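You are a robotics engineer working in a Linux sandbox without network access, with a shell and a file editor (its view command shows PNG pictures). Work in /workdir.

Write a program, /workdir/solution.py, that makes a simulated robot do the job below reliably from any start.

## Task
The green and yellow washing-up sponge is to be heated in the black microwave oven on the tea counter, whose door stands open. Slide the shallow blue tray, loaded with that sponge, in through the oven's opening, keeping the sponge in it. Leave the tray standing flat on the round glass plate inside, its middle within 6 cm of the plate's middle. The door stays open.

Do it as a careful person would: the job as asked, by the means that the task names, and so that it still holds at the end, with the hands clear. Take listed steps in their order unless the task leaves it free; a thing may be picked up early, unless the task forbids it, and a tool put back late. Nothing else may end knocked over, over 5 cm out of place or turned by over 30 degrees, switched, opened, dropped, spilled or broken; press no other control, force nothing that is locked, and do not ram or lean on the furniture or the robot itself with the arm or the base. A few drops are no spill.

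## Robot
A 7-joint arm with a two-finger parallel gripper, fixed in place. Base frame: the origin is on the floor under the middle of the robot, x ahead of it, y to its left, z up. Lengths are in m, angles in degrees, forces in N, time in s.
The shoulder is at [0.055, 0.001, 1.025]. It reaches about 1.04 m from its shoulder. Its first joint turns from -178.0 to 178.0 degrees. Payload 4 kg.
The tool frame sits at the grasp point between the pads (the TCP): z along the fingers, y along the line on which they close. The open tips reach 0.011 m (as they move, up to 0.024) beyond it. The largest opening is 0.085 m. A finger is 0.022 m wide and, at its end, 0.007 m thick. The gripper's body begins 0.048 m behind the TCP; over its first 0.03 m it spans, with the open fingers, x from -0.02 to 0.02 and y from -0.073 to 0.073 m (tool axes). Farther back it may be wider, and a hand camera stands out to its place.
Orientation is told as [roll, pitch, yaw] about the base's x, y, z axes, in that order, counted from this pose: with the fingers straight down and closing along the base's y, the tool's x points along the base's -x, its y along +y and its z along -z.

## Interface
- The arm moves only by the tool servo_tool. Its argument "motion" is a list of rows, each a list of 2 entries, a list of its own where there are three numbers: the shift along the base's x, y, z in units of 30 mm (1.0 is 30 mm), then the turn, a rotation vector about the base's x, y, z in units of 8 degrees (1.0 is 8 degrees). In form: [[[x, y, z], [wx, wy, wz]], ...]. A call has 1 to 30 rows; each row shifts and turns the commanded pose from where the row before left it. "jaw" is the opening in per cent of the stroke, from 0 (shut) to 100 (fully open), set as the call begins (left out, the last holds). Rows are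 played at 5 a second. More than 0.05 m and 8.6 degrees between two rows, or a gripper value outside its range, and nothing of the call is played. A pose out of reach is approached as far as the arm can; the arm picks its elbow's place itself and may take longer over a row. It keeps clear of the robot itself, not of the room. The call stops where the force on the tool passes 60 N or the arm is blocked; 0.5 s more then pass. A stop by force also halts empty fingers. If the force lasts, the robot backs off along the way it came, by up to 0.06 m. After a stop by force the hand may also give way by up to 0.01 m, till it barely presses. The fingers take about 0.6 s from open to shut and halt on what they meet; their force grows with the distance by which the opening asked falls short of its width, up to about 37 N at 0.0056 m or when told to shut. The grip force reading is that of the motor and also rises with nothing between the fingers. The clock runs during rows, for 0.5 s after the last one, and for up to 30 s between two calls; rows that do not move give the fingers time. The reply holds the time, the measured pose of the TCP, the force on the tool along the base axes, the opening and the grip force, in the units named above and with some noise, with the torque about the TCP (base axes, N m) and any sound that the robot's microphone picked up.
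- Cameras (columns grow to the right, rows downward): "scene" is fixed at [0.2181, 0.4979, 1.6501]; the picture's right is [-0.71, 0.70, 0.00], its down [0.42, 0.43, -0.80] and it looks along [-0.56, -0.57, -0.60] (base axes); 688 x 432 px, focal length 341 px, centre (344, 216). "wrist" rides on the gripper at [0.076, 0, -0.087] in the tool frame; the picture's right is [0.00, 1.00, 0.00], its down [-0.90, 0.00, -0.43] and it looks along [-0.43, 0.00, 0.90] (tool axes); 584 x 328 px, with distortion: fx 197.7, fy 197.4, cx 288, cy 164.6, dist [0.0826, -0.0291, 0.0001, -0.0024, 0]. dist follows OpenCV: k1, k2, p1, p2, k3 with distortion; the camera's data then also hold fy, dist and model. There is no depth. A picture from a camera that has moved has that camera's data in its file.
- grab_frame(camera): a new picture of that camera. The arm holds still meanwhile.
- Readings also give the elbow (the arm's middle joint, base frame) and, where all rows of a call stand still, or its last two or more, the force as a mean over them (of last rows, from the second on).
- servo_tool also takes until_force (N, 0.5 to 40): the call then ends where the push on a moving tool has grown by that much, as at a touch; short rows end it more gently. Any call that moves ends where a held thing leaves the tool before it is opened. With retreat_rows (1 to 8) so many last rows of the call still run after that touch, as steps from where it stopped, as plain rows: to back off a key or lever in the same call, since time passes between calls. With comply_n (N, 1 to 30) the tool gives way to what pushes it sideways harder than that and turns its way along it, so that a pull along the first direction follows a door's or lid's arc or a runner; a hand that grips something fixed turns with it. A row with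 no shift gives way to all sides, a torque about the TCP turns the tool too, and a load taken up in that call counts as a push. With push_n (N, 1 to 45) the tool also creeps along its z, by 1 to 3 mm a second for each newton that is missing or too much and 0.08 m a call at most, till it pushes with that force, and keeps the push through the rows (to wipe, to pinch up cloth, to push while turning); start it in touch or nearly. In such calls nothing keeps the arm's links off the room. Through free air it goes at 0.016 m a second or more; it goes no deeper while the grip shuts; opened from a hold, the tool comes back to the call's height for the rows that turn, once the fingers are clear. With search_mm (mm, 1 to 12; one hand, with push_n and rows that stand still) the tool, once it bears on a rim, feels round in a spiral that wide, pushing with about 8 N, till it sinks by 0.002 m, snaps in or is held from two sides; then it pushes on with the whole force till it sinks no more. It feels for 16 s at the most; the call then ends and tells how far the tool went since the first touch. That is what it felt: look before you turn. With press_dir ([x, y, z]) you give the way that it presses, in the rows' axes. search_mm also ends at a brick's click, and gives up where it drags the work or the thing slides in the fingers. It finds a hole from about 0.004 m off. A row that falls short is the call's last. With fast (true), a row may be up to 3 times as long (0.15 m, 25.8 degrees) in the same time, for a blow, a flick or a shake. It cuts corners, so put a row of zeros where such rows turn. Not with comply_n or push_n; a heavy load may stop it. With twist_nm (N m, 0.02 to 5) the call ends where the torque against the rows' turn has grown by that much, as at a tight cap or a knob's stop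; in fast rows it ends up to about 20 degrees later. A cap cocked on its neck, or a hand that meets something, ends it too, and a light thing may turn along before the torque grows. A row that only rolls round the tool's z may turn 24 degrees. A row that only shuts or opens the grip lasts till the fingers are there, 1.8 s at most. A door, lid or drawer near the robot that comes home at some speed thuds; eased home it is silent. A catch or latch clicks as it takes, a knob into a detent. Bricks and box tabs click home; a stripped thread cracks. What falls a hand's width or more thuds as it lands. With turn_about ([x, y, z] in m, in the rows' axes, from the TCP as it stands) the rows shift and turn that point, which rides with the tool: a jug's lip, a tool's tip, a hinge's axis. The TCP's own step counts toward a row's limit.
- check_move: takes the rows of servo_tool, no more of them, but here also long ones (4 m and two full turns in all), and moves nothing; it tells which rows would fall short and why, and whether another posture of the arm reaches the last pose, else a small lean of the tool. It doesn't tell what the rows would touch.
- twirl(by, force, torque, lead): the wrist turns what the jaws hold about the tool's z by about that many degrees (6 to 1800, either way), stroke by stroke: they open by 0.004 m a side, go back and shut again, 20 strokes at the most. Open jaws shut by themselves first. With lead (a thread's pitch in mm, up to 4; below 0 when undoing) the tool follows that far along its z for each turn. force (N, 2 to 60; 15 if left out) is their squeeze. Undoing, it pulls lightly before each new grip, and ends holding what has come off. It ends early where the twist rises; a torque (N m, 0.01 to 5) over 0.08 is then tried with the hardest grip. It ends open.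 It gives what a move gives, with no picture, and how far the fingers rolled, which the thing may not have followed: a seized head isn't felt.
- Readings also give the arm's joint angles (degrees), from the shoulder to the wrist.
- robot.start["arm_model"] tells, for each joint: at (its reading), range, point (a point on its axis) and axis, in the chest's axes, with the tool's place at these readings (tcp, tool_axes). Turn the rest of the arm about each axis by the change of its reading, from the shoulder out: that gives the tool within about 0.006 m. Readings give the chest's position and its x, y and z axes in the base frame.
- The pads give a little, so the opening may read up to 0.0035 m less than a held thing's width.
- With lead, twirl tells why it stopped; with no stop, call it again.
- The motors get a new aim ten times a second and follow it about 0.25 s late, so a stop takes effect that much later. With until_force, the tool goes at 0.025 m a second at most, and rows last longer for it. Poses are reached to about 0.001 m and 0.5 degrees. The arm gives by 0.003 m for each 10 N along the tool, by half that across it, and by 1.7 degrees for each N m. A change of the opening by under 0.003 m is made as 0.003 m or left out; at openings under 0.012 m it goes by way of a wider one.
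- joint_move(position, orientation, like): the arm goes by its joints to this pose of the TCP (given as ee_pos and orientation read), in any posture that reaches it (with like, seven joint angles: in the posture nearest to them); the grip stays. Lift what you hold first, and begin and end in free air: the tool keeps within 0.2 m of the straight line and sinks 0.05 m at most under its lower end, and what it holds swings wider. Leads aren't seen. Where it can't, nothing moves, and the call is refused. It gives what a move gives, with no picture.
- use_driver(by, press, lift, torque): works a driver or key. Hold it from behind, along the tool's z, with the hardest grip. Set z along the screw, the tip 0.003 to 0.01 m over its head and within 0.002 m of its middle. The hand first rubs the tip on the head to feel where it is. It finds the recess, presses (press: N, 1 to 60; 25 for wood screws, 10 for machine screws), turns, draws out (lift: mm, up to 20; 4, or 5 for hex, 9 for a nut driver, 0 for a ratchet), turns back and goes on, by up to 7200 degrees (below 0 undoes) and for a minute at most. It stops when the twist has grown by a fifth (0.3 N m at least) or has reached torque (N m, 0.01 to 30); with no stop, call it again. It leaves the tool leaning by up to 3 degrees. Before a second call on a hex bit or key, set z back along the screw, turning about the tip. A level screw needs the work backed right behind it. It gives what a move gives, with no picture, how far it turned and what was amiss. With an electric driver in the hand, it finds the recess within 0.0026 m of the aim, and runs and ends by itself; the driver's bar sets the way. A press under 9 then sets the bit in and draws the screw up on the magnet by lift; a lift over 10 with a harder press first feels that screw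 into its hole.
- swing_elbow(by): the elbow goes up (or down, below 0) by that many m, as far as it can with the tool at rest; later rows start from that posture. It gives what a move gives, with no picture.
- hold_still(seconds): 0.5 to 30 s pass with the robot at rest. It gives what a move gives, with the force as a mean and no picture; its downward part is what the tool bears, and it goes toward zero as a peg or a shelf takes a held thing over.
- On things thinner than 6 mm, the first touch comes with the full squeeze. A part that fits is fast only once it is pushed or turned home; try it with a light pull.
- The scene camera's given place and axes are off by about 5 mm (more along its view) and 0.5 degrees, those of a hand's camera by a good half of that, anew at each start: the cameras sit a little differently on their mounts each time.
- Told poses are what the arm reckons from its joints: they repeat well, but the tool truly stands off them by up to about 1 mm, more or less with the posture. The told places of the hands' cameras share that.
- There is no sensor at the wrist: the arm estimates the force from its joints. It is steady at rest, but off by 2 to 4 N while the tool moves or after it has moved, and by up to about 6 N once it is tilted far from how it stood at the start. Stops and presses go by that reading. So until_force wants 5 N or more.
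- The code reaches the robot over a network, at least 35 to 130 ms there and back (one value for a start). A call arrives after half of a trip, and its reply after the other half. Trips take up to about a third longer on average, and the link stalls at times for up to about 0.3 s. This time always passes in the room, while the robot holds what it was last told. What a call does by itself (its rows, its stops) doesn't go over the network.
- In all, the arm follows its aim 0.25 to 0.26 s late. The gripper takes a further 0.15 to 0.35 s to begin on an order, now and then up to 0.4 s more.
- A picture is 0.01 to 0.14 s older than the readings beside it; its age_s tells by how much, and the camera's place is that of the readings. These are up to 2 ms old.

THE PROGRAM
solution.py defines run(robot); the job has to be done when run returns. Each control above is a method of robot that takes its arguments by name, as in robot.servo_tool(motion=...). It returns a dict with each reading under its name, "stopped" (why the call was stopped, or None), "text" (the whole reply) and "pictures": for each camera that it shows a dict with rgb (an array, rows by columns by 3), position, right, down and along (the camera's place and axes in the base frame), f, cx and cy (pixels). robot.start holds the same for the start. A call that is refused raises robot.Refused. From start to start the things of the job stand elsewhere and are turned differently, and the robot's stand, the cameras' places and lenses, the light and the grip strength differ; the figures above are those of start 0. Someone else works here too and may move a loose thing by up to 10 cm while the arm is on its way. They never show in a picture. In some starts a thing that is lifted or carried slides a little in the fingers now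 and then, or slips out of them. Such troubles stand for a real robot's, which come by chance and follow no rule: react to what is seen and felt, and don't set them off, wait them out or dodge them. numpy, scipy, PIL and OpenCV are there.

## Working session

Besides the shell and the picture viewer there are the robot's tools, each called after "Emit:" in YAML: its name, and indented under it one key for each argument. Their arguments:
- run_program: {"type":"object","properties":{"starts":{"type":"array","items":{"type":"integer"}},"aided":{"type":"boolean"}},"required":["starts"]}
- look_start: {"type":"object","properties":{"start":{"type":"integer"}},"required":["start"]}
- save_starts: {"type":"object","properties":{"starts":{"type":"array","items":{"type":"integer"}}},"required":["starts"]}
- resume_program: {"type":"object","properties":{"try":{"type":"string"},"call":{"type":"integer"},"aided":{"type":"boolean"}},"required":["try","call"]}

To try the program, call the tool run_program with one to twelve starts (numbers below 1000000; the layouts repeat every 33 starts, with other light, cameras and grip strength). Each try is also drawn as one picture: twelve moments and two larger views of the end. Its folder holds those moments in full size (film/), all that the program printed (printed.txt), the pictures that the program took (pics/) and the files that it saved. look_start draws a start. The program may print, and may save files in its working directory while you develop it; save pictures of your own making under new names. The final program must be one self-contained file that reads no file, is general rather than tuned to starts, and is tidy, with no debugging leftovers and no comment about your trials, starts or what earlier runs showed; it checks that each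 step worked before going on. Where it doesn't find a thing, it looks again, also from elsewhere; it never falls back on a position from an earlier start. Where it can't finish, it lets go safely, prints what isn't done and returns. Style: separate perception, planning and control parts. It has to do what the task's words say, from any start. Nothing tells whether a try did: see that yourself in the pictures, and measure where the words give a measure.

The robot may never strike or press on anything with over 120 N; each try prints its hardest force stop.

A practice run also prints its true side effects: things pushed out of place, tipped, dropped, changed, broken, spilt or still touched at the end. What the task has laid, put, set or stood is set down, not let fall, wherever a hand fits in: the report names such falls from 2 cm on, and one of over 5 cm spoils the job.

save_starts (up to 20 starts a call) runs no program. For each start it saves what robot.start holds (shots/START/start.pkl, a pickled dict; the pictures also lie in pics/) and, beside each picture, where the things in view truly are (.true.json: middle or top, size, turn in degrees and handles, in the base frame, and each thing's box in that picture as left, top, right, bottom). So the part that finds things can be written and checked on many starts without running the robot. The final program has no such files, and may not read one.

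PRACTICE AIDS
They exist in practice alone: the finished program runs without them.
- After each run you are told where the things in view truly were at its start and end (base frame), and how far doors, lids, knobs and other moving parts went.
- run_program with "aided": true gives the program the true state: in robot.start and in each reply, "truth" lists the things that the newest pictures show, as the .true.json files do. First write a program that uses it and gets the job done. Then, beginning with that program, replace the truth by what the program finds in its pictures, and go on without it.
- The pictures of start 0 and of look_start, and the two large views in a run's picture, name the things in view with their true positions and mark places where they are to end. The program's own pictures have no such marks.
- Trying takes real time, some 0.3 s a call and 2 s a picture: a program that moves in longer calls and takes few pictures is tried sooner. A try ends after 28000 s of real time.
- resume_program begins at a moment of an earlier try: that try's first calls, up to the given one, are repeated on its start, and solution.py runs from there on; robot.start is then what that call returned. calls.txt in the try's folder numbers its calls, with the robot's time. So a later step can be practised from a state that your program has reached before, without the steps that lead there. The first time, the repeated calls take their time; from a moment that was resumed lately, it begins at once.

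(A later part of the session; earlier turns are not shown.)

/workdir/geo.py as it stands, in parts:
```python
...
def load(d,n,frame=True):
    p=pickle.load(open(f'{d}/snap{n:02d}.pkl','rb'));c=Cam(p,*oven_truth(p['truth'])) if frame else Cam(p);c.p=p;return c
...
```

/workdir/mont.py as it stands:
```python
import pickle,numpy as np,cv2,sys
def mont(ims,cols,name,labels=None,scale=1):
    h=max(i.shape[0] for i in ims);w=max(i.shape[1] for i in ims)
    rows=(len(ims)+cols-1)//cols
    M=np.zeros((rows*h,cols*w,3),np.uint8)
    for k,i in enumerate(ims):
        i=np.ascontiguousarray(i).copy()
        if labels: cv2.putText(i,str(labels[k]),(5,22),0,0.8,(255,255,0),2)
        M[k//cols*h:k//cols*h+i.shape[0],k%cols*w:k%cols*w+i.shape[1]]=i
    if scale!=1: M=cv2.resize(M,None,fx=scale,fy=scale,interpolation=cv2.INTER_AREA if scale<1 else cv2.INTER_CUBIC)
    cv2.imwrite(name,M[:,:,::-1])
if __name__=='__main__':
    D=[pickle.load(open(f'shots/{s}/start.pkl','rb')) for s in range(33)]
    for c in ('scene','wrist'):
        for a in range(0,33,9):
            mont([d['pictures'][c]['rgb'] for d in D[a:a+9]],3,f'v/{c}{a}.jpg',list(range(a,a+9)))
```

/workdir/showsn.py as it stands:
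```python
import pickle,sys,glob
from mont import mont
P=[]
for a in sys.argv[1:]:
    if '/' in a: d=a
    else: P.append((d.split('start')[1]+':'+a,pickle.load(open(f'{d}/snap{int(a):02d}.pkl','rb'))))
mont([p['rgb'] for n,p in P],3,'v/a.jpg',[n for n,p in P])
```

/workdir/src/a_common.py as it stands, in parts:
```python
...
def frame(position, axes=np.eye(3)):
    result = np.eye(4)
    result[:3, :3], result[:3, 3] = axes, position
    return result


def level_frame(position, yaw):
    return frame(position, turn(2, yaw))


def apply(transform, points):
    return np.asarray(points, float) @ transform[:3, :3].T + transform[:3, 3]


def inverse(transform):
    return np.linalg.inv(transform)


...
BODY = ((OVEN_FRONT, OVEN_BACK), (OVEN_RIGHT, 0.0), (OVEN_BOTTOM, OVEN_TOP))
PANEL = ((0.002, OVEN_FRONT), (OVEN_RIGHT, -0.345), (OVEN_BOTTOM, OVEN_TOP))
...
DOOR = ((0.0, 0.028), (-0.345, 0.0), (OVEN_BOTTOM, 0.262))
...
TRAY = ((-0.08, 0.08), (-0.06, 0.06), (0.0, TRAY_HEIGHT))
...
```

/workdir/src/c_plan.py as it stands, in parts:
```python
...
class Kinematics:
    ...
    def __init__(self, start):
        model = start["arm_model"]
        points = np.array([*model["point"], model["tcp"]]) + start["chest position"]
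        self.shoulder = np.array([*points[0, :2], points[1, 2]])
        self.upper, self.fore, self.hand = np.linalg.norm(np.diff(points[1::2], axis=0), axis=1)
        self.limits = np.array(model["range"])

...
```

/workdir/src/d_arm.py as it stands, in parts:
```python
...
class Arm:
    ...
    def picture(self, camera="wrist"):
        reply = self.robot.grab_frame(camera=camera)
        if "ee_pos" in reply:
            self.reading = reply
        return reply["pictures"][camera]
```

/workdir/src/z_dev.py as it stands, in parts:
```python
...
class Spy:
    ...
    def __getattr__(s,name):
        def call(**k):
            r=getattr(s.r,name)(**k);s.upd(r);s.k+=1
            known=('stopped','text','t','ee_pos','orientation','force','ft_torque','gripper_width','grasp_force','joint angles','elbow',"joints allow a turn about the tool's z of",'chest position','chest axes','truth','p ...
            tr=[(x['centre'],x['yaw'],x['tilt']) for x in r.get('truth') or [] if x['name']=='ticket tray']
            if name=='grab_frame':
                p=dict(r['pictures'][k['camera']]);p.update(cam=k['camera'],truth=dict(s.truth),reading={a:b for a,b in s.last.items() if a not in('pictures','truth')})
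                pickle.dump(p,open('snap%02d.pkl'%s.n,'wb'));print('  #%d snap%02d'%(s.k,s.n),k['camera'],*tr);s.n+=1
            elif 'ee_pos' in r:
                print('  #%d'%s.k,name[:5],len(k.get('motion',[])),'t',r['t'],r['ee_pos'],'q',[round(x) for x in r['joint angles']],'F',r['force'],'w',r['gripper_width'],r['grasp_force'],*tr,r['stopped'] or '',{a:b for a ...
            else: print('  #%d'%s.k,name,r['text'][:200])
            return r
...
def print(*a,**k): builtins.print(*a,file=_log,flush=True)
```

View /workdir/v/a.jpg

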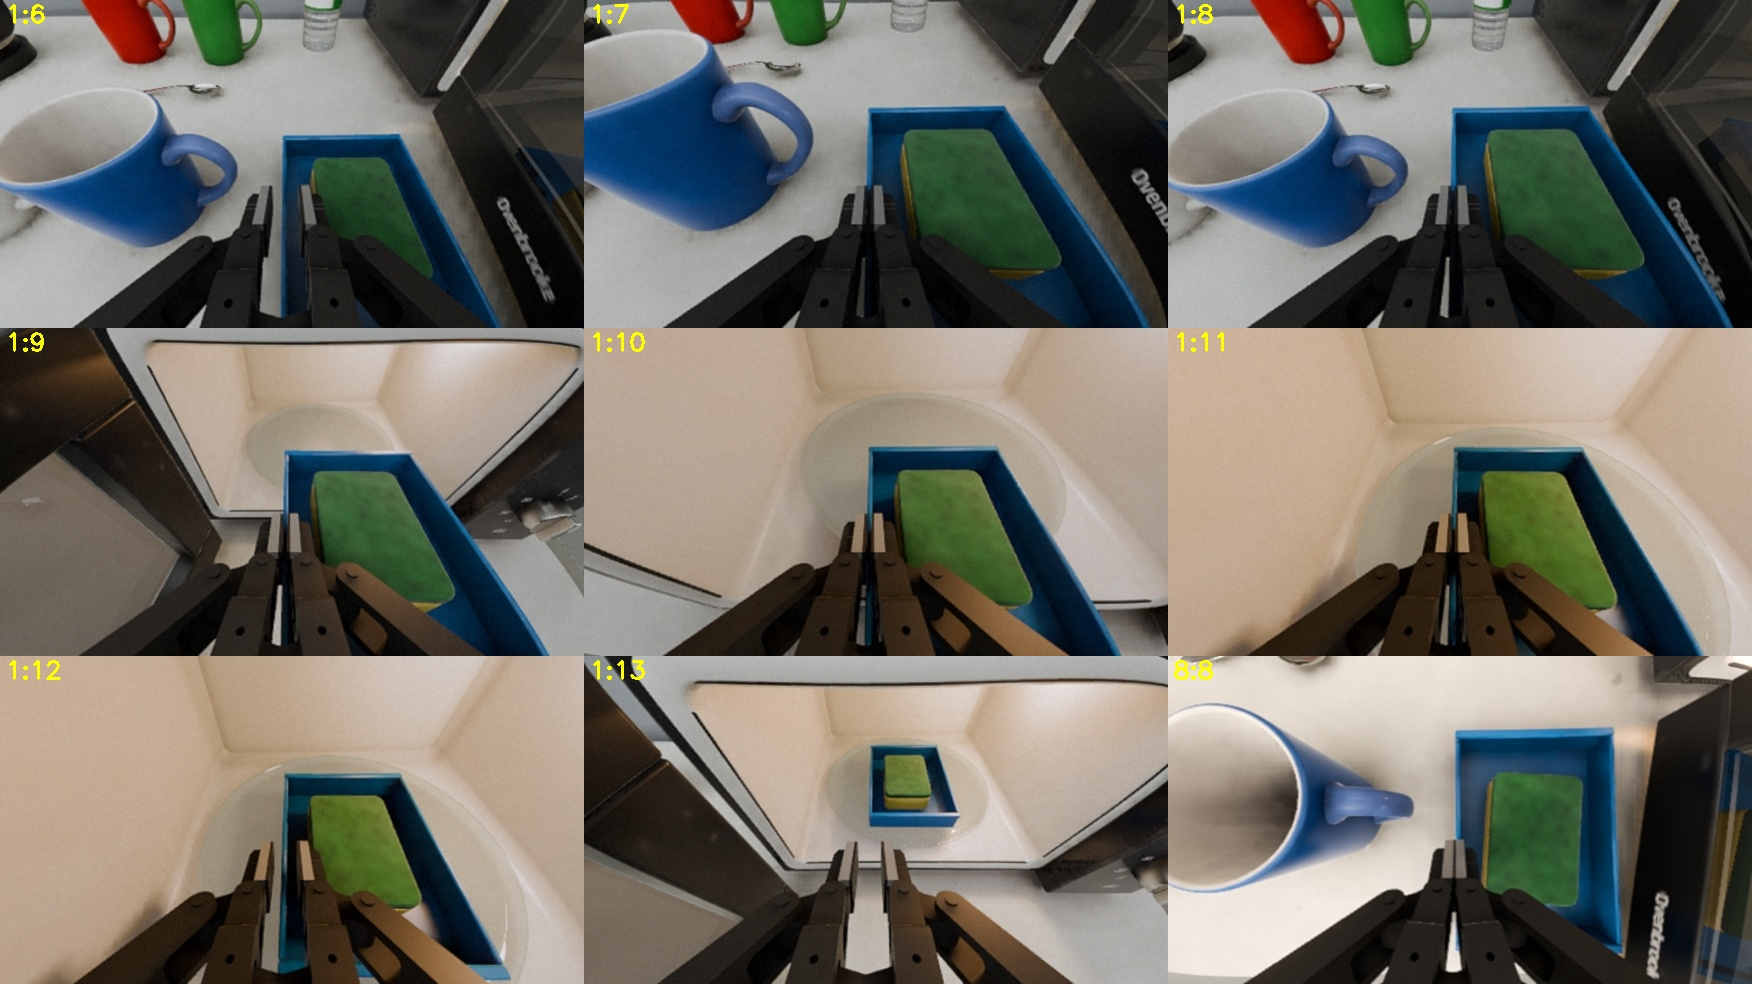

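```bash
cd /workdir && python showsn.py $(for s in 5 7 8 10 24 27 29 3 12 23 32 1; do echo runs/007_start$s 0; done) && cp v/a.jpg v/b.jpg && python showsn.py $(for s in 5 7 8 10 24 27 29 3 12 23 32 1; do echo runs/007_start$s 2; done) && cp v/a.jpg v/c.jpg && python showsn.py $(for s in 5 7 8 10 24 27 29 3 12 23 32 1; do echo runs/007_start$s 3; done); grep -h "^view" runs/007_*/log.txt
```

```text
view [-0.1681 -0.2015  0.3796 22.3951 58.5997 -0.2561]
view [-0.1695  0.0691  0.402  46.9195 71.4    -0.0948]
view [-0.1492 -0.1693  0.3638 -6.4264 53.6998  0.1612]
view [-0.2199  0.0365  0.3888 49.9058 60.4    -0.0869]
view [-0.1626 -0.1744  0.3747  7.4018 56.4998 -0.1668]
view [-0.2196  0.0363  0.3882 49.9134 60.3999 -0.1739]
view [ -0.1604  -0.171    0.3656 -14.4992  58.6     -0.0854]
view [-0.1872  0.0471  0.3905 29.1362 67.0997 -0.2764]
view [-0.1585 -0.1936  0.3722 25.6971 56.5     0.0834]
view [-0.1774 -0.0048  0.3893 89.8419 62.8     0.    ]
view [-0.1743 -0.1827  0.3727 11.0286 51.8996 -0.2361]
view [-0.1563  0.0227  0.3753 62.2137 68.1     0.    ]
view [-0.163  -0.174   0.3748  7.6747 56.2     0.0831]
view [-0.2193  0.0363  0.3887 49.8191 60.6     0.    ]
view [ -0.1585  -0.1885   0.3702 -22.0183  58.7998   0.1711]
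view [-0.1754  0.0655  0.4024 32.3781 71.6     0.    ]
view [-0.1369 -0.1726  0.3642  2.9767 56.6     0.0835]
view [-0.1877  0.047   0.3905 29.3445 67.2999 -0.1845]
view [-0.1387 -0.1934  0.3643 33.4381 64.1    -0.09  ]
view [-0.1373 -0.0071  0.364  71.0818 60.5     0.    ]
view [ -0.1752  -0.2001   0.374  -14.9479  49.7     -0.0763]
view [-0.169   0.0689  0.4018 46.6167 71.7     0.    ]
view [ -0.16    -0.1723   0.3658 -14.2677  58.6     -0.0854]
view [-0.181   0.0641  0.4005 33.5844 67.1     0.    ]
```

View /workdir/v/b.jpg

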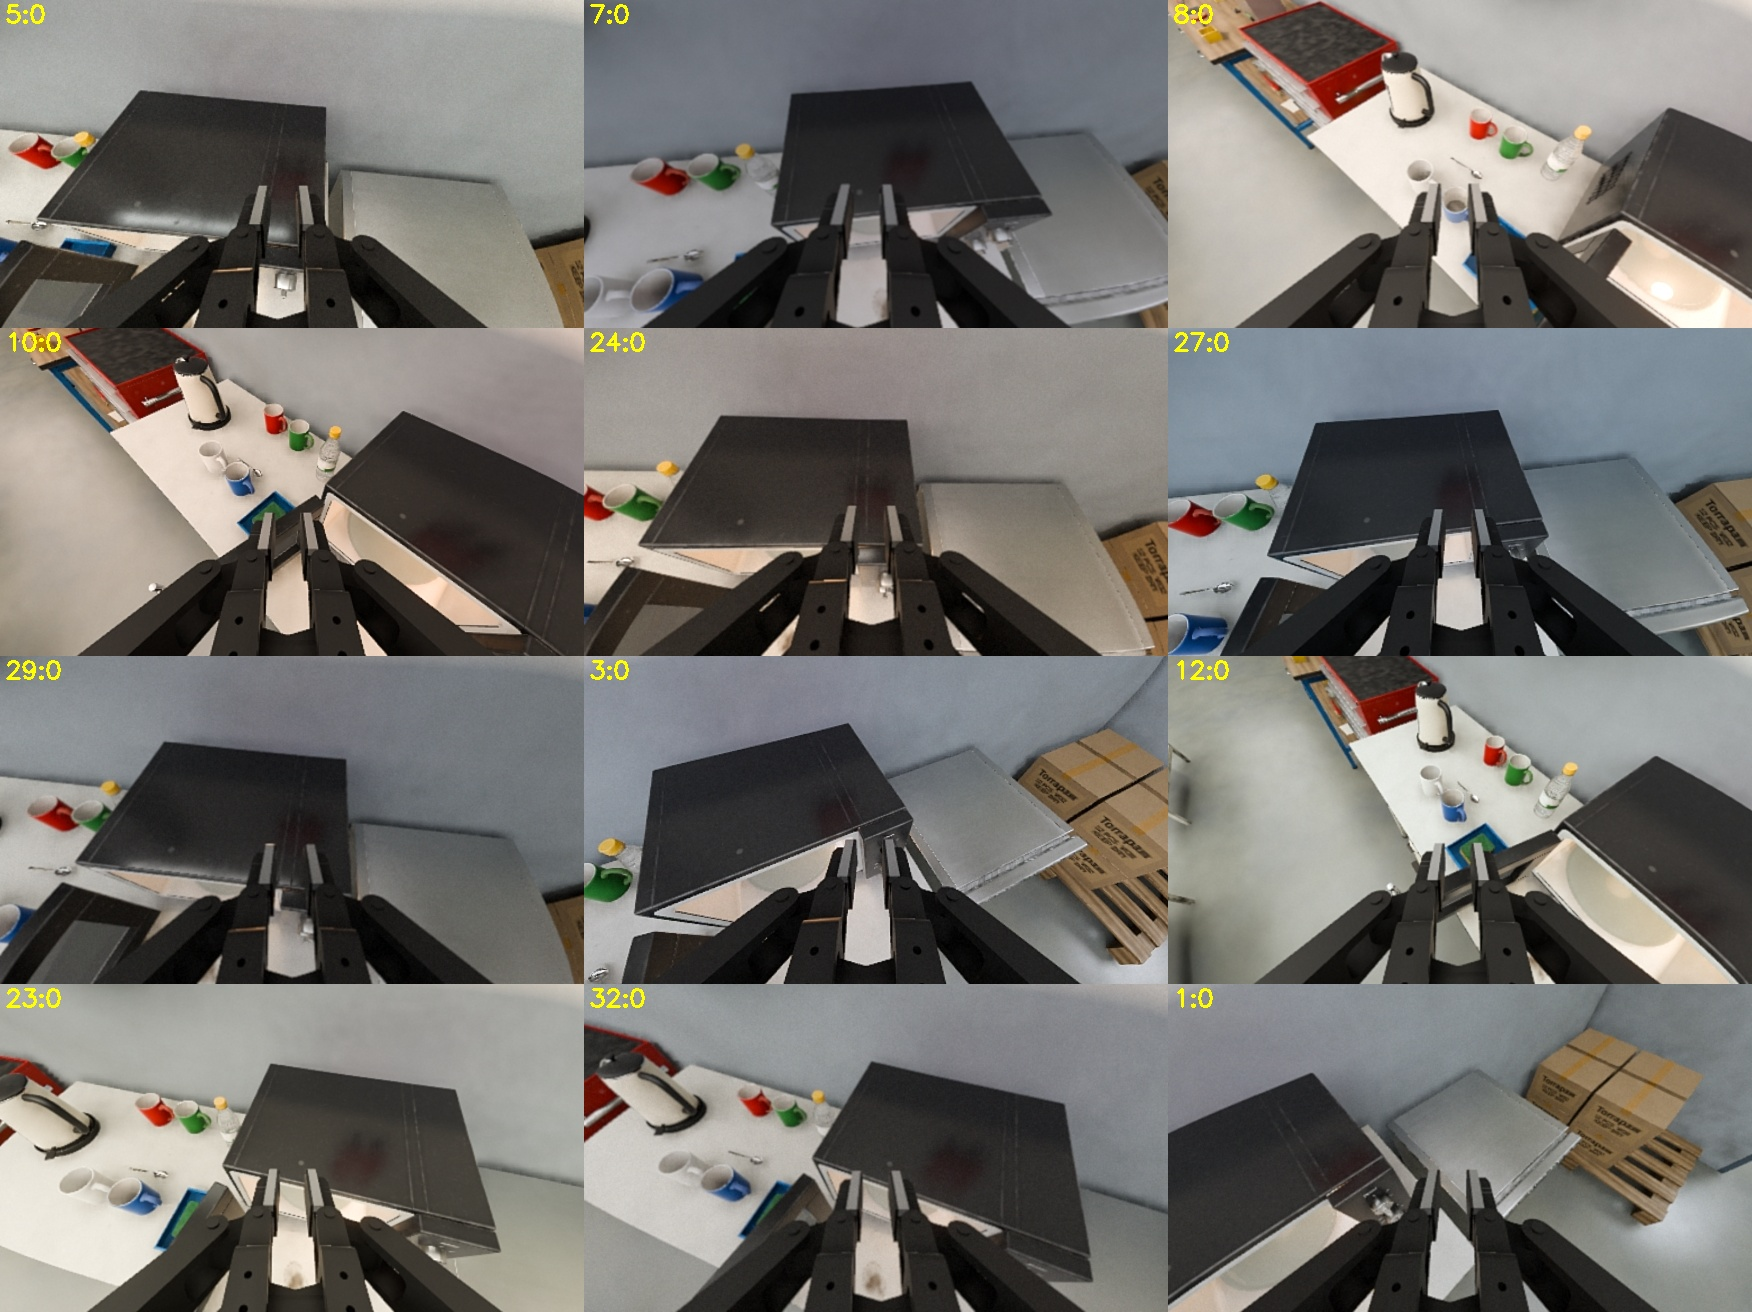

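View /workdir/v/c.jpg

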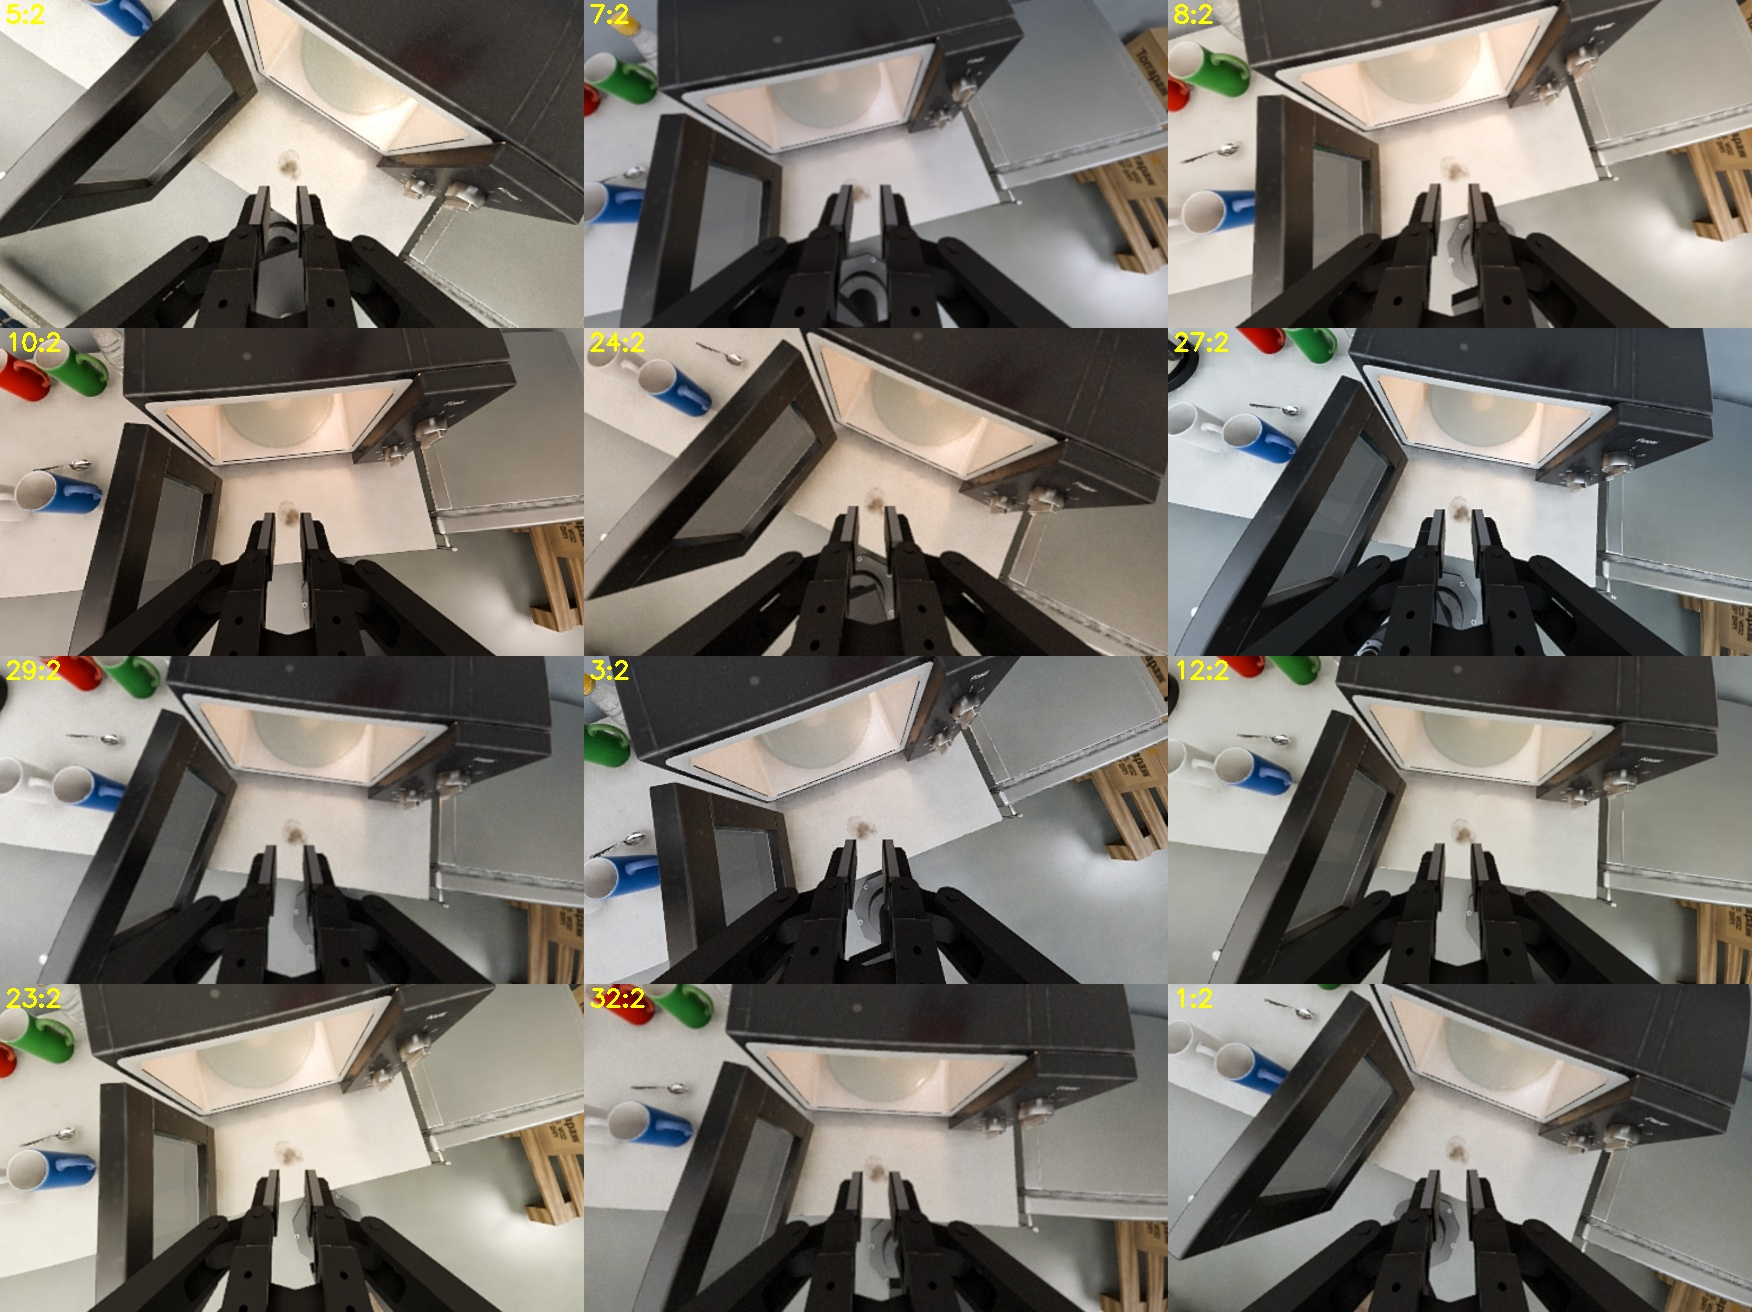

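View /workdir/v/a.jpg

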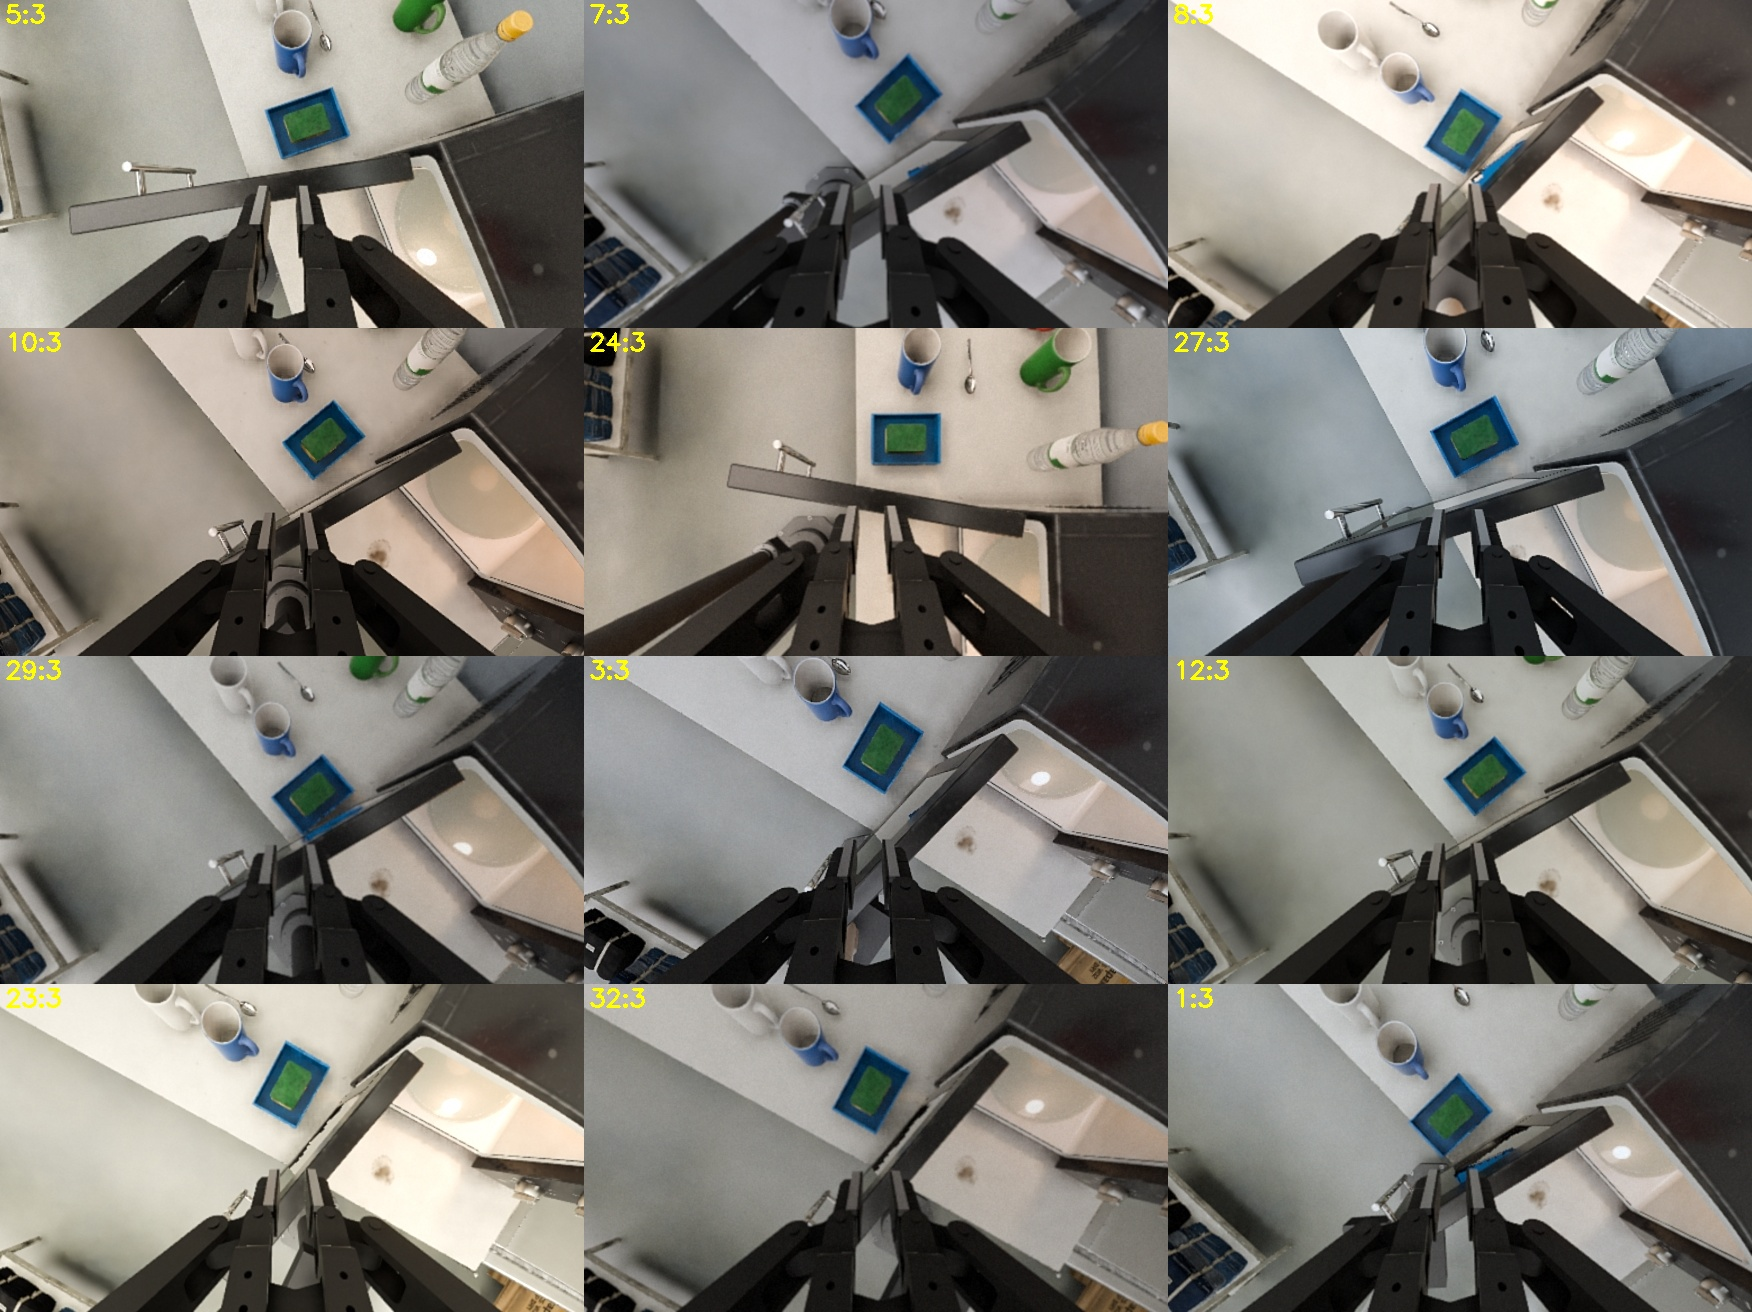

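```bash
cd /workdir && cat > src/b_see.py <<'EOF'


# ======================================================================================
# Perception. "Marks" lie on the edges of a shape; each is three points: one on the edge,
# one a little farther along it and one a little inside.
# ======================================================================================

# One side of the nearly shut hand as its camera sees it, in the tool frame.
HAND_SIDE = np.array([(0.0135, 0.066, -0.068), (0.0135, 0.034, -0.026), (0.011, 0.024, -0.020),
                      (0.011, 0.021, 0.024)])


def edge_marks(first, last, inside, spacing):
    first, last = np.asarray(first, float), np.asarray(last, float)
    count = max(int(np.linalg.norm(last - first) / spacing), 2)
    points = np.linspace(first, last, count + 2)[1:-1]
    return np.stack([points, points + 0.01 * (last - first), points + 0.01 * (inside - points)], 1)


def outline_marks(box, eye, spacing):
    """Marks on the edges that bound a box as it is seen from the eye."""
    box = np.array(box)
    facing = np.stack([eye < box[:, 0], eye > box[:, 1]], 1)
    marks = []
    for axis, first, second in itertools.product(range(3), (0, 1), (0, 1)):
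        i, j = (axis + 1) % 3, (axis + 2) % 3
        if facing[i, first] != facing[j, second]:
            ends = box.T.copy()
            ends[:, i], ends[:, j] = box[i, first], box[j, second]
            marks.append(edge_marks(*ends, box.mean(1), spacing))
    return np.concatenate(marks)


def hides(box, eye, points, margin):
    """Whether the box, grown by the margin, lies between the eye and each point."""
    ends = (np.transpose(box) + [[-margin], [margin]] - eye) / (points - eye + 1e-9)[..., None, :]
    near, far = ends.min(-2).max(-1), ends.max(-2).min(-1)
    return (near < far) & (near < 1) & (far > 0)


def nudge(values):
    """The frame of a small shift (three values) and turn (three more)."""
    return frame(values[:3], Rotation.from_rotvec(values[3:6], degrees=True).as_matrix())


class View:
    """A picture and its camera. For the hand camera, "tool" is the tool's frame at that time."""

    def __init__(self, picture, tool=None):
        axes = np.transpose([picture[key] for key in ("right", "down", "along")])
        self.told, self.tool = frame(picture["position"], axes), tool
        self.focal = np.array([picture["f"], picture.get("fy", picture["f"])])
        self.centre = np.array([picture["cx"], picture["cy"]]) - 0.5
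        self.distortion = np.array(picture.get("dist", np.zeros(5)), float)
        self.rgb = cv2.GaussianBlur(np.float32(picture["rgb"]), (0, 0), 0.7)
        self.darkness = -self.rgb.mean(2)
        self.blueness = self.rgb[..., 2] - self.rgb[..., 0]
        self.remount(np.eye(4))

    def remount(self, offset):
        """Take the camera to sit off its told place by this frame, and blank out the hand."""
        self.camera = self.told @ offset
        self.free = np.ones(self.rgb.shape[:2], np.uint8)
        if self.tool is not None:
            side = np.array([1.3 * HAND_SIDE[0] - 0.3 * HAND_SIDE[1], *HAND_SIDE])
            hand = self.pixels(apply(self.tool, [*side, *side[::-1] * [1, -1, 1]]))
            cv2.fillPoly(self.free, [np.int32(hand)], 0)
            self.free = cv2.erode(self.free, np.ones((21, 21), np.uint8))

    def project(self, points):
        """Pixels of points given in the camera's frame."""
        flat = points[..., :2] / np.maximum(points[..., 2:], 1e-3)
        square = np.minimum((flat * flat).sum(-1, keepdims=True), 3.2)
        k1, k2, p1, p2, _ = self.distortion
        skew = np.clip(2 * flat @ [[p2], [p1]], -0.1, 0.1)
        bent = flat * (1 + k1 * square + k2 * square ** 2 + skew) + square * [p2, p1]
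        return bent * self.focal + self.centre

    def pixels(self, points):
        return self.project(apply(inverse(self.camera), points))

    def sample(self, image, pixels, order=0):
        return ndimage.map_coordinates(image, np.moveaxis(pixels[..., ::-1], -1, 0), order=order)

    def find_edges(self, image, marks, reach):
        """Near each mark (camera frame), where the image rises most toward the inside.

        Returns those pixels, the edges' normals, which marks are in view and which were found.
        """
        pixels, along, inside = np.moveaxis(self.project(marks), 1, 0)
        normals = (along - pixels)[:, ::-1] * [1, -1]
        normals *= np.sign((normals * (inside - pixels)).sum(1, keepdims=True))
        normals /= np.linalg.norm(normals, axis=1, keepdims=True) + 1e-12
        offsets = np.arange(-reach - 1.5, reach + 1.6, 0.5)
        line = pixels[:, None] + offsets[:, None] * normals[:, None]
        values, free = self.sample(image, line, 1), self.sample(self.free, line)
        rise = (values[:, 4:] - values[:, :-4]) * (free[:, 4:] & free[:, :-4])
        offsets = offsets[2:-2]
        best = (rise * (1 - 0.5 * (offsets / reach) ** 2))[:, 1:-1].argmax(1) + 1
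        before, peak, after = (rise[np.arange(len(best)), best + step] for step in (-1, 0, 1))
        fine = np.clip((after - before) / np.maximum(2 * peak - before - after, 1e-6), -1, 1) / 4
        in_view = self.sample(self.free, pixels) > 0
        found = in_view & (np.minimum(before, after) > 10)
        return pixels + (offsets[best] + fine)[:, None] * normals, normals, in_view, found


@dataclass
class Outline:
    """Marks to be found in an image; "placed" maps a fit's values to their frame in the camera's."""
    view: View
    image: np.ndarray
    marks: np.ndarray
    placed: callable

    def search(self, values, reach):
        pixels, normals, in_view, found = self.view.find_edges(
            self.image, apply(self.placed(values), self.marks), reach)
        self.points, self.pixels, self.normals = self.marks[found, 0], pixels[found], normals[found]
        self.count = in_view.sum()

    def misses(self, values):
        pixels = self.view.project(apply(self.placed(values), self.points))
        return ((pixels - self.pixels) * self.normals).sum(1)


def fit_edges(outlines_at, spread, reaches):
    """Values, likely to lie within the spread, that lay outlines on the edges in their images.

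    Also returns how many marks then lie on an edge, and how many are in view.
    """
    def errors(values, outlines, scale):
        misses = np.concatenate([outline.misses(values) for outline in outlines]) / scale
        return np.r_[np.sign(misses) * np.sqrt(np.log1p(misses ** 2)), values / spread]

    values = np.zeros(len(spread))
    for reach in reaches:
        outlines = outlines_at(values)
        for outline in outlines:
            outline.search(values, reach)
        values = least_squares(errors, values, x_scale=spread, args=(outlines, reach / 4),
                               max_nfev=15).x
    hits = sum((np.abs(outline.misses(values)) < 1.5).sum() for outline in outlines)
    return values, hits, sum(outline.count for outline in outlines)
EOF
cat > dev.py <<'EOF'
import pickle,glob,sys,os,time
exec(''.join(open('src/'+f).read() for f in sorted(os.listdir('src')) if f[0] in 'abcde' and f.endswith('.py')))
from mont import mont
np.set_printoptions(precision=4,suppress=True,linewidth=200)
def snaps(d): return [pickle.load(open(f,'rb')) for f in sorted(glob.glob(d+'/snap*.pkl'))]
def tool_of(r): return frame(r['ee_pos'],Rotation.from_euler('xyz',r['orientation'],True).as_matrix()@np.diag([-1.,1,-1]))
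def view_of(p):
    v=View(p,tool_of(p['reading']) if p['cam']=='wrist' else None);v.p=p;return v
def true_oven(T):
    do=T['microwave door'];pv=np.array(do['pivot']);h=np.array(do['handles'][0])-pv
    return level_frame([pv[0],pv[1],.9],np.degrees(np.arctan2(h[1],h[0]))-163.15)
def true_tray(T):
    t=T['ticket tray'];return level_frame(np.array(t['centre'])-[0,0,.015],t['yaw'])
def draw(v,outlines,values,s=2):
    im=cv2.resize(np.ascontiguousarray(v.p['rgb']),None,fx=s,fy=s,interpolation=cv2.INTER_CUBIC)
    for o in outlines:
        if o.view is not v: continue
        for p in v.project(apply(o.placed(values),o.marks[:,0])): cv2.circle(im,tuple(np.int32(np.clip(np.round((p+.5)*s-.5),-9999,9999)).tolist()),1,(255,255,0),-1)
        for p,m in zip(o.pixels,o.misses(values)): cv2.circle(im,tuple(np.int32(np.round((p+.5)*s-.5)).tolist()),1,(0,255,0) if abs(m)<1.5 else (255,0,0),-1)
    return im
EOF
cat > p1.py <<'EOF'
from dev import *
S=snaps('runs/007_start12');V=[view_of(p) for p in S if p['cam']=='wrist']
print(inverse(V[0].tool)@V[0].told)
oven=true_oven(S[-1]['truth'])
ims=[]
for v in [V[i] for i in (0,1,2,4,8,12)]:
    O=[]
    for box,f in ((BODY,oven),(PANEL,oven),(DOOR,oven@level_frame([0,0,0],-100))):
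        M=inverse(v.camera)@f
        O.append(Outline(v,v.darkness,outline_marks(box,inverse(M)[:3,3],.01),lambda x,M=M:M));O[-1].search(0,4)
    M=inverse(v.camera)@true_tray(v.p['truth'])
    O.append(Outline(v,v.blueness,outline_marks(TRAY,inverse(M)[:3,3],.005),lambda x,M=M:M));O[-1].search(0,8)
    im=draw(v,O,0,1.6);m=cv2.resize(v.free,im.shape[1::-1]);im[m==0,0]+=40;ims.append(im)
mont(ims,2,'v/a.jpg')
EOF
python p1.py
```

```text
[[-0.0003 -0.9025 -0.4306  0.0773]
 [ 0.9999 -0.0011  0.0015 -0.0001]
 [-0.0017 -0.4306  0.9026 -0.0857]
 [ 0.      0.      0.      1.    ]]
```

View /workdir/v/a.jpg

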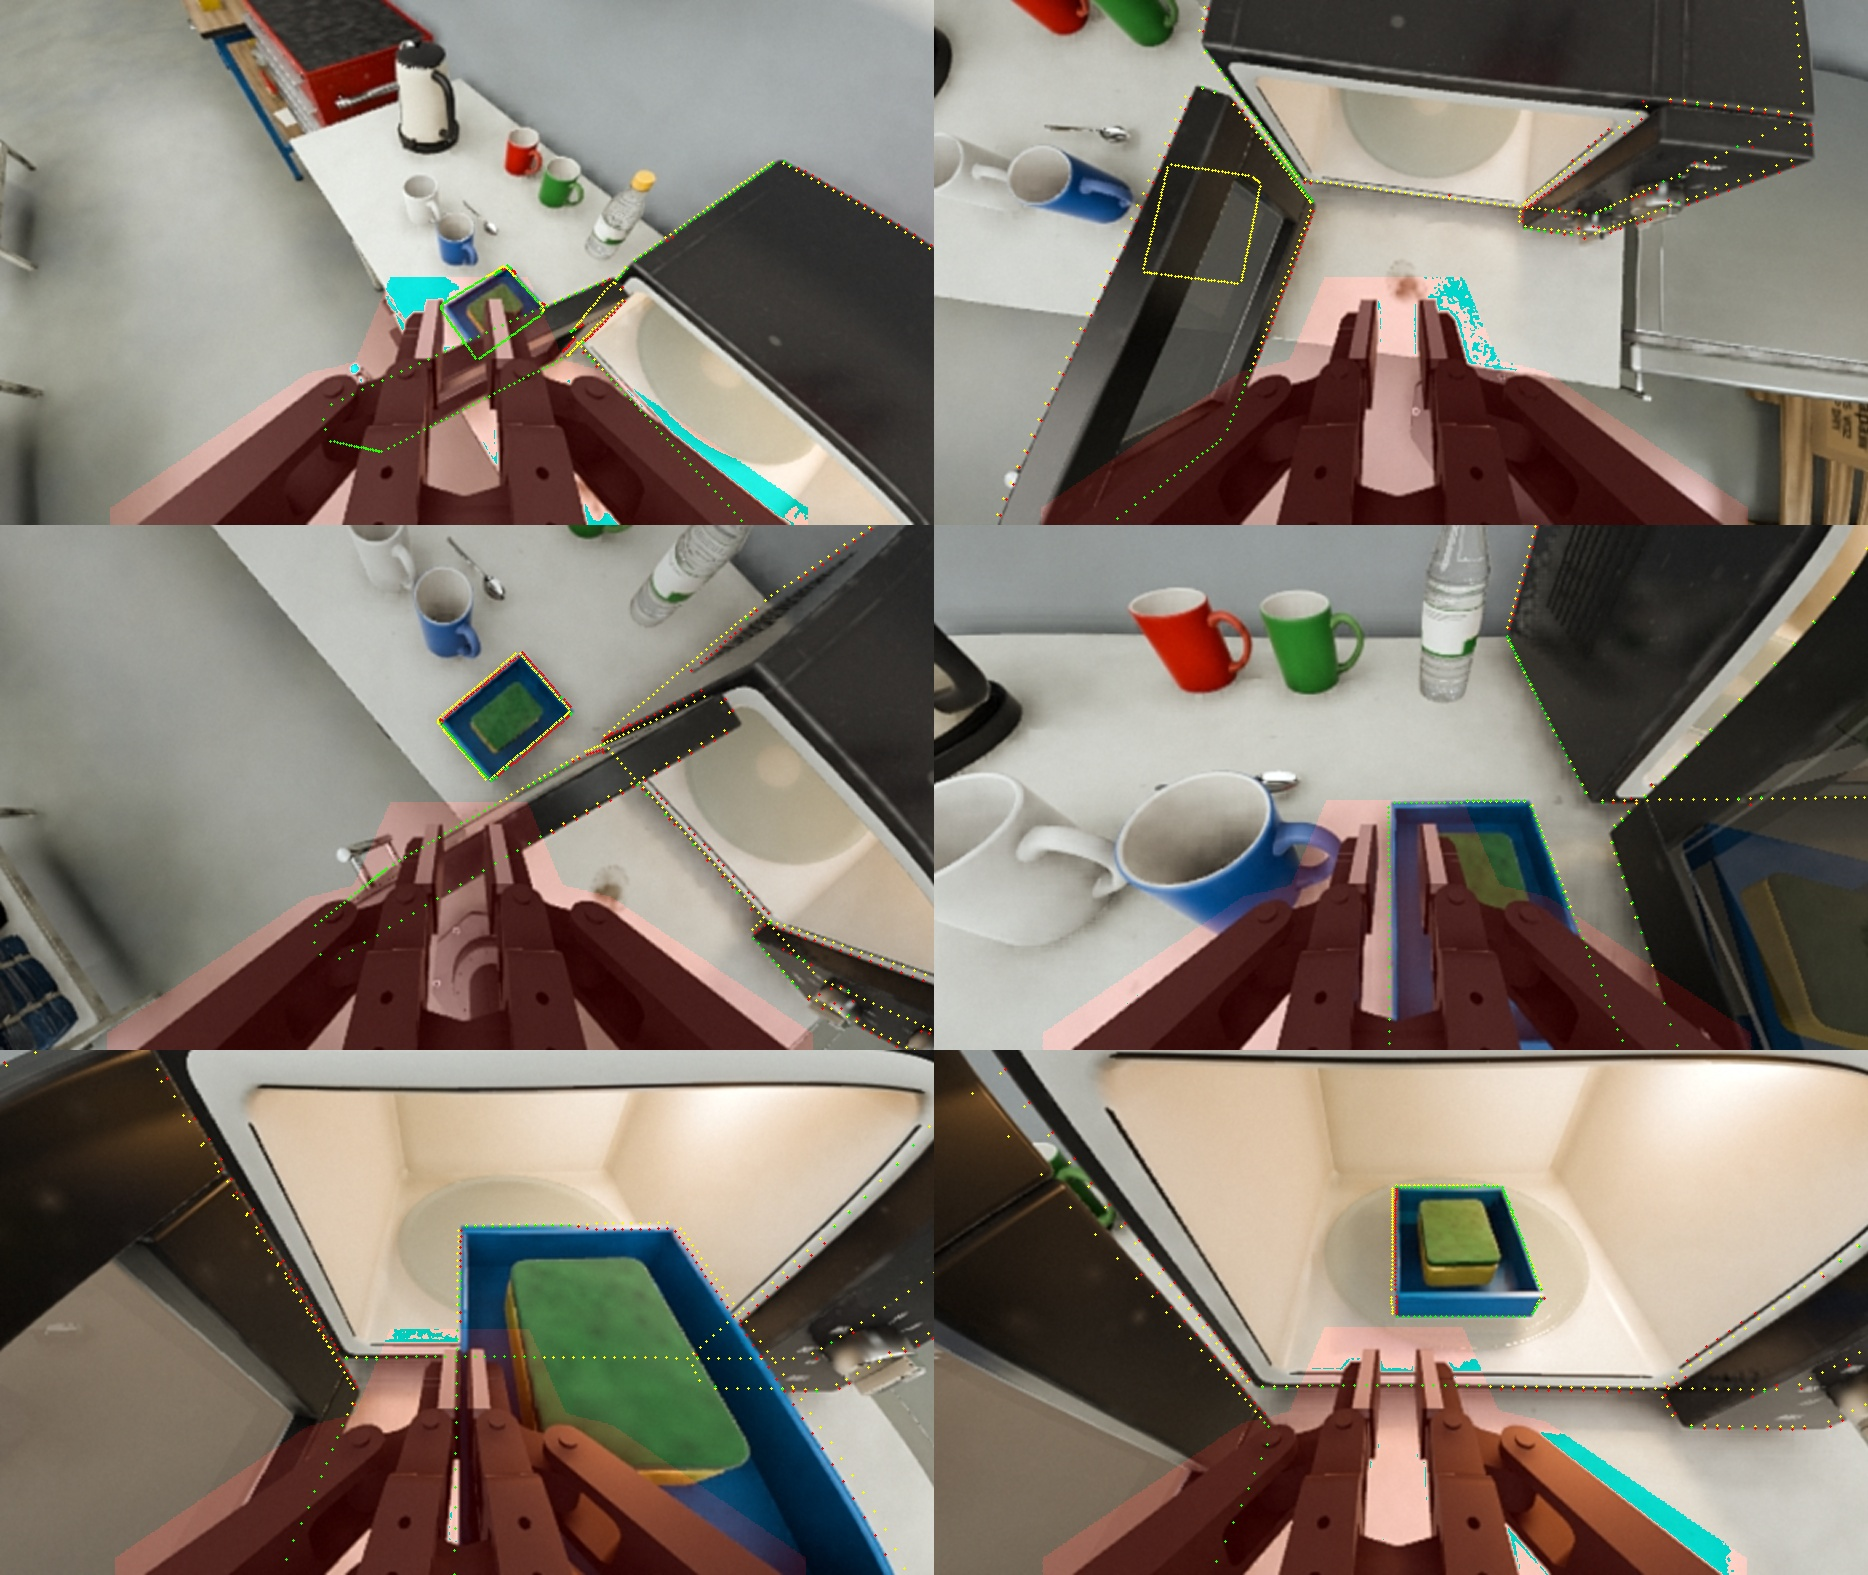

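```bash
cd /workdir && cat > p2.py <<'EOF'
from dev import *
from scipy.sparse import lil_matrix
names='F B R L BOT TOP PF PL PB PT D0 D1 DY0 DY1 DB DT FT FL TX TY TH TB'.split()
g0=np.array([.033,.355,-.452,0,.014,.264,.002,-.345,.014,.264,0,.028,-.345,0,.014,.262,.252,-.018,.08,.06,.03,0])
def segs(g):
    F,B,R,L,BOT,TOP,PF,PL,PB,PT,D0,D1,DY0,DY1,DB,DT,FT,FL,TX,TY,TH,TB=g
    return dict(body=((F,B),(R,L),(BOT,TOP)),panel=((PF,F),(R,PL),(PB,PT)),door=((D0,D1),(DY0,DY1),(DB,DT)),tray=((-TX,TX),(-TY,TY),(TB,TH)),fr=((F,F+.01),(-.34,FL),(.03,FT)))
R=[]
for d in sorted(glob.glob('runs/007_*')):
    S=snaps(d);V=[view_of(p) for p in S if p['cam']=='wrist'];T={}
    for p in S[:7]: T.update(p['truth'])
    R.append(dict(d=d,V=V,oven=true_oven(T),tray=true_tray(T)))
spread=np.array([.004,.004,.004,.4,.4,.4,.0004,.0004,.15,.0004,.0004,.3])
def frames(r,x):
    o=r['oven']@level_frame([x[6],x[7],0],x[8]);return dict(body=o,panel=o,fr=o,door=o@level_frame([0,0,0],-100),tray=r['tray']@level_frame([x[9],x[10],0],x[11]))
g=g0.copy();X=np.zeros((len(R),12))
for reach in (12,8,5,3,2.5,2):
    obs=[];B=segs(g)
    for k,r in enumerate(R):
        Fr=frames(r,X[k])
        for i,v in enumerate(r['V']):
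            if v.p['reading']['gripper_width']<.01: continue
            v.remount(nudge(X[k]))
            for n,box in B.items():
                if n=='tray' and i>5: continue
                M=inverse(v.camera)@Fr[n];box=np.array(box)
                if n=='fr':
                    (F,_),(y0,y1),(z0,z1)=box;m=np.concatenate([edge_marks([F,y0+.01,z1],[F,y1-.01,z1],np.array([F,-.2,1]),.01),edge_marks([F,y1,z0],[F,y1,z1-.01],np.array([F,1,.1]),.01)])
                else: m=outline_marks(box,inverse(M)[:3,3],.005 if n=='tray' else .012)
                if n=='body': m=m[~((m[:,0,0]<box[0,0]+1e-4)&(m[:,0,2]<box[2,0]+1e-4))]
                if n=='panel': m=m[m[:,0,2]<box[2,1]-1e-4]
                for o in('body','panel','door'):
                    A=inverse(Fr[o]);m=m[~hides(B[o],apply(A,v.camera[:3,3]),apply(A@Fr[n],m[:,0]),.003 if n=='tray' else -.001)]
                if not len(m): continue
                o=Outline(v,v.blueness if n=='tray' else v.darkness,m,lambda x:M);o.search(0,reach)
                if len(o.points): obs.append((k,v,n,(o.points-box[:,0])/(box[:,1]-box[:,0]),o.pixels,o.normals,i))
    def res(p,raw=False):
        B=segs(p[:len(g)]);X=p[len(g):].reshape(-1,12);out=[];Fr=[frames(r,x) for r,x in zip(R,X)];N=[nudge(x) for x in X]
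        for k,v,n,u,px,nr,i in obs:
            b=np.array(B[n]);out.append(((v.project(apply(inverse(v.told@N[k])@Fr[k][n],b[:,0]+u*(b[:,1]-b[:,0])))-px)*nr).sum(1))
        if raw: return out
        m=np.concatenate(out)/(reach/4)
        return np.r_[.4*np.sign(m)*np.sqrt(np.log1p(m*m)),(p[:len(g)]-g0)/.003,(X/spread).ravel()]
    p=np.r_[g,X.ravel()];n=len(res(p));J=np.zeros((n,len(p)),bool);a=0
    for k,v,nn,u,*_ in obs: J[a:a+len(u),:len(g)]=1;J[a:a+len(u),len(g)+12*k:len(g)+12*k+12]=1;a+=len(u)
    J[a:]=np.eye(len(p))
    p=least_squares(res,p,jac_sparsity=J,x_scale=np.r_[g*0+.001,np.tile(spread,len(R))],max_nfev=20).x;g=p[:len(g)];X=p[len(g):].reshape(-1,12)
    print(reach,a,np.median(np.abs(np.concatenate(res(p,True)))))
print({n:round(float(x),4) for n,x in zip(names,g)})
for r,x in zip(R,X): print(r['d'][9:],x[:3]*1000,x[3:6].round(2),x[6:].round(4))
print(X.mean(0),X.std(0))
pickle.dump({r['d']:x for r,x in zip(R,X)},open('mounts.pkl','wb'))
EOF
time python p2.py
```

```text
Traceback (most recent call last):
  File "/workdir/p2.py", line 29, in <module>
    else: m=outline_marks(box,inverse(M)[:3,3],.005 if n=='tray' else .012)
            ~~~~~~~~~~~~~^^^^^^^^^^^^^^^^^^^^^^^^^^^^^^^^^^^^^^^^^^^^^^^^^^
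  File "<string>", line 118, in outline_marks
ValueError: need at least one array to concatenate

real	0m2.464s
user	0m1.644s
sys	0m0.921s
```

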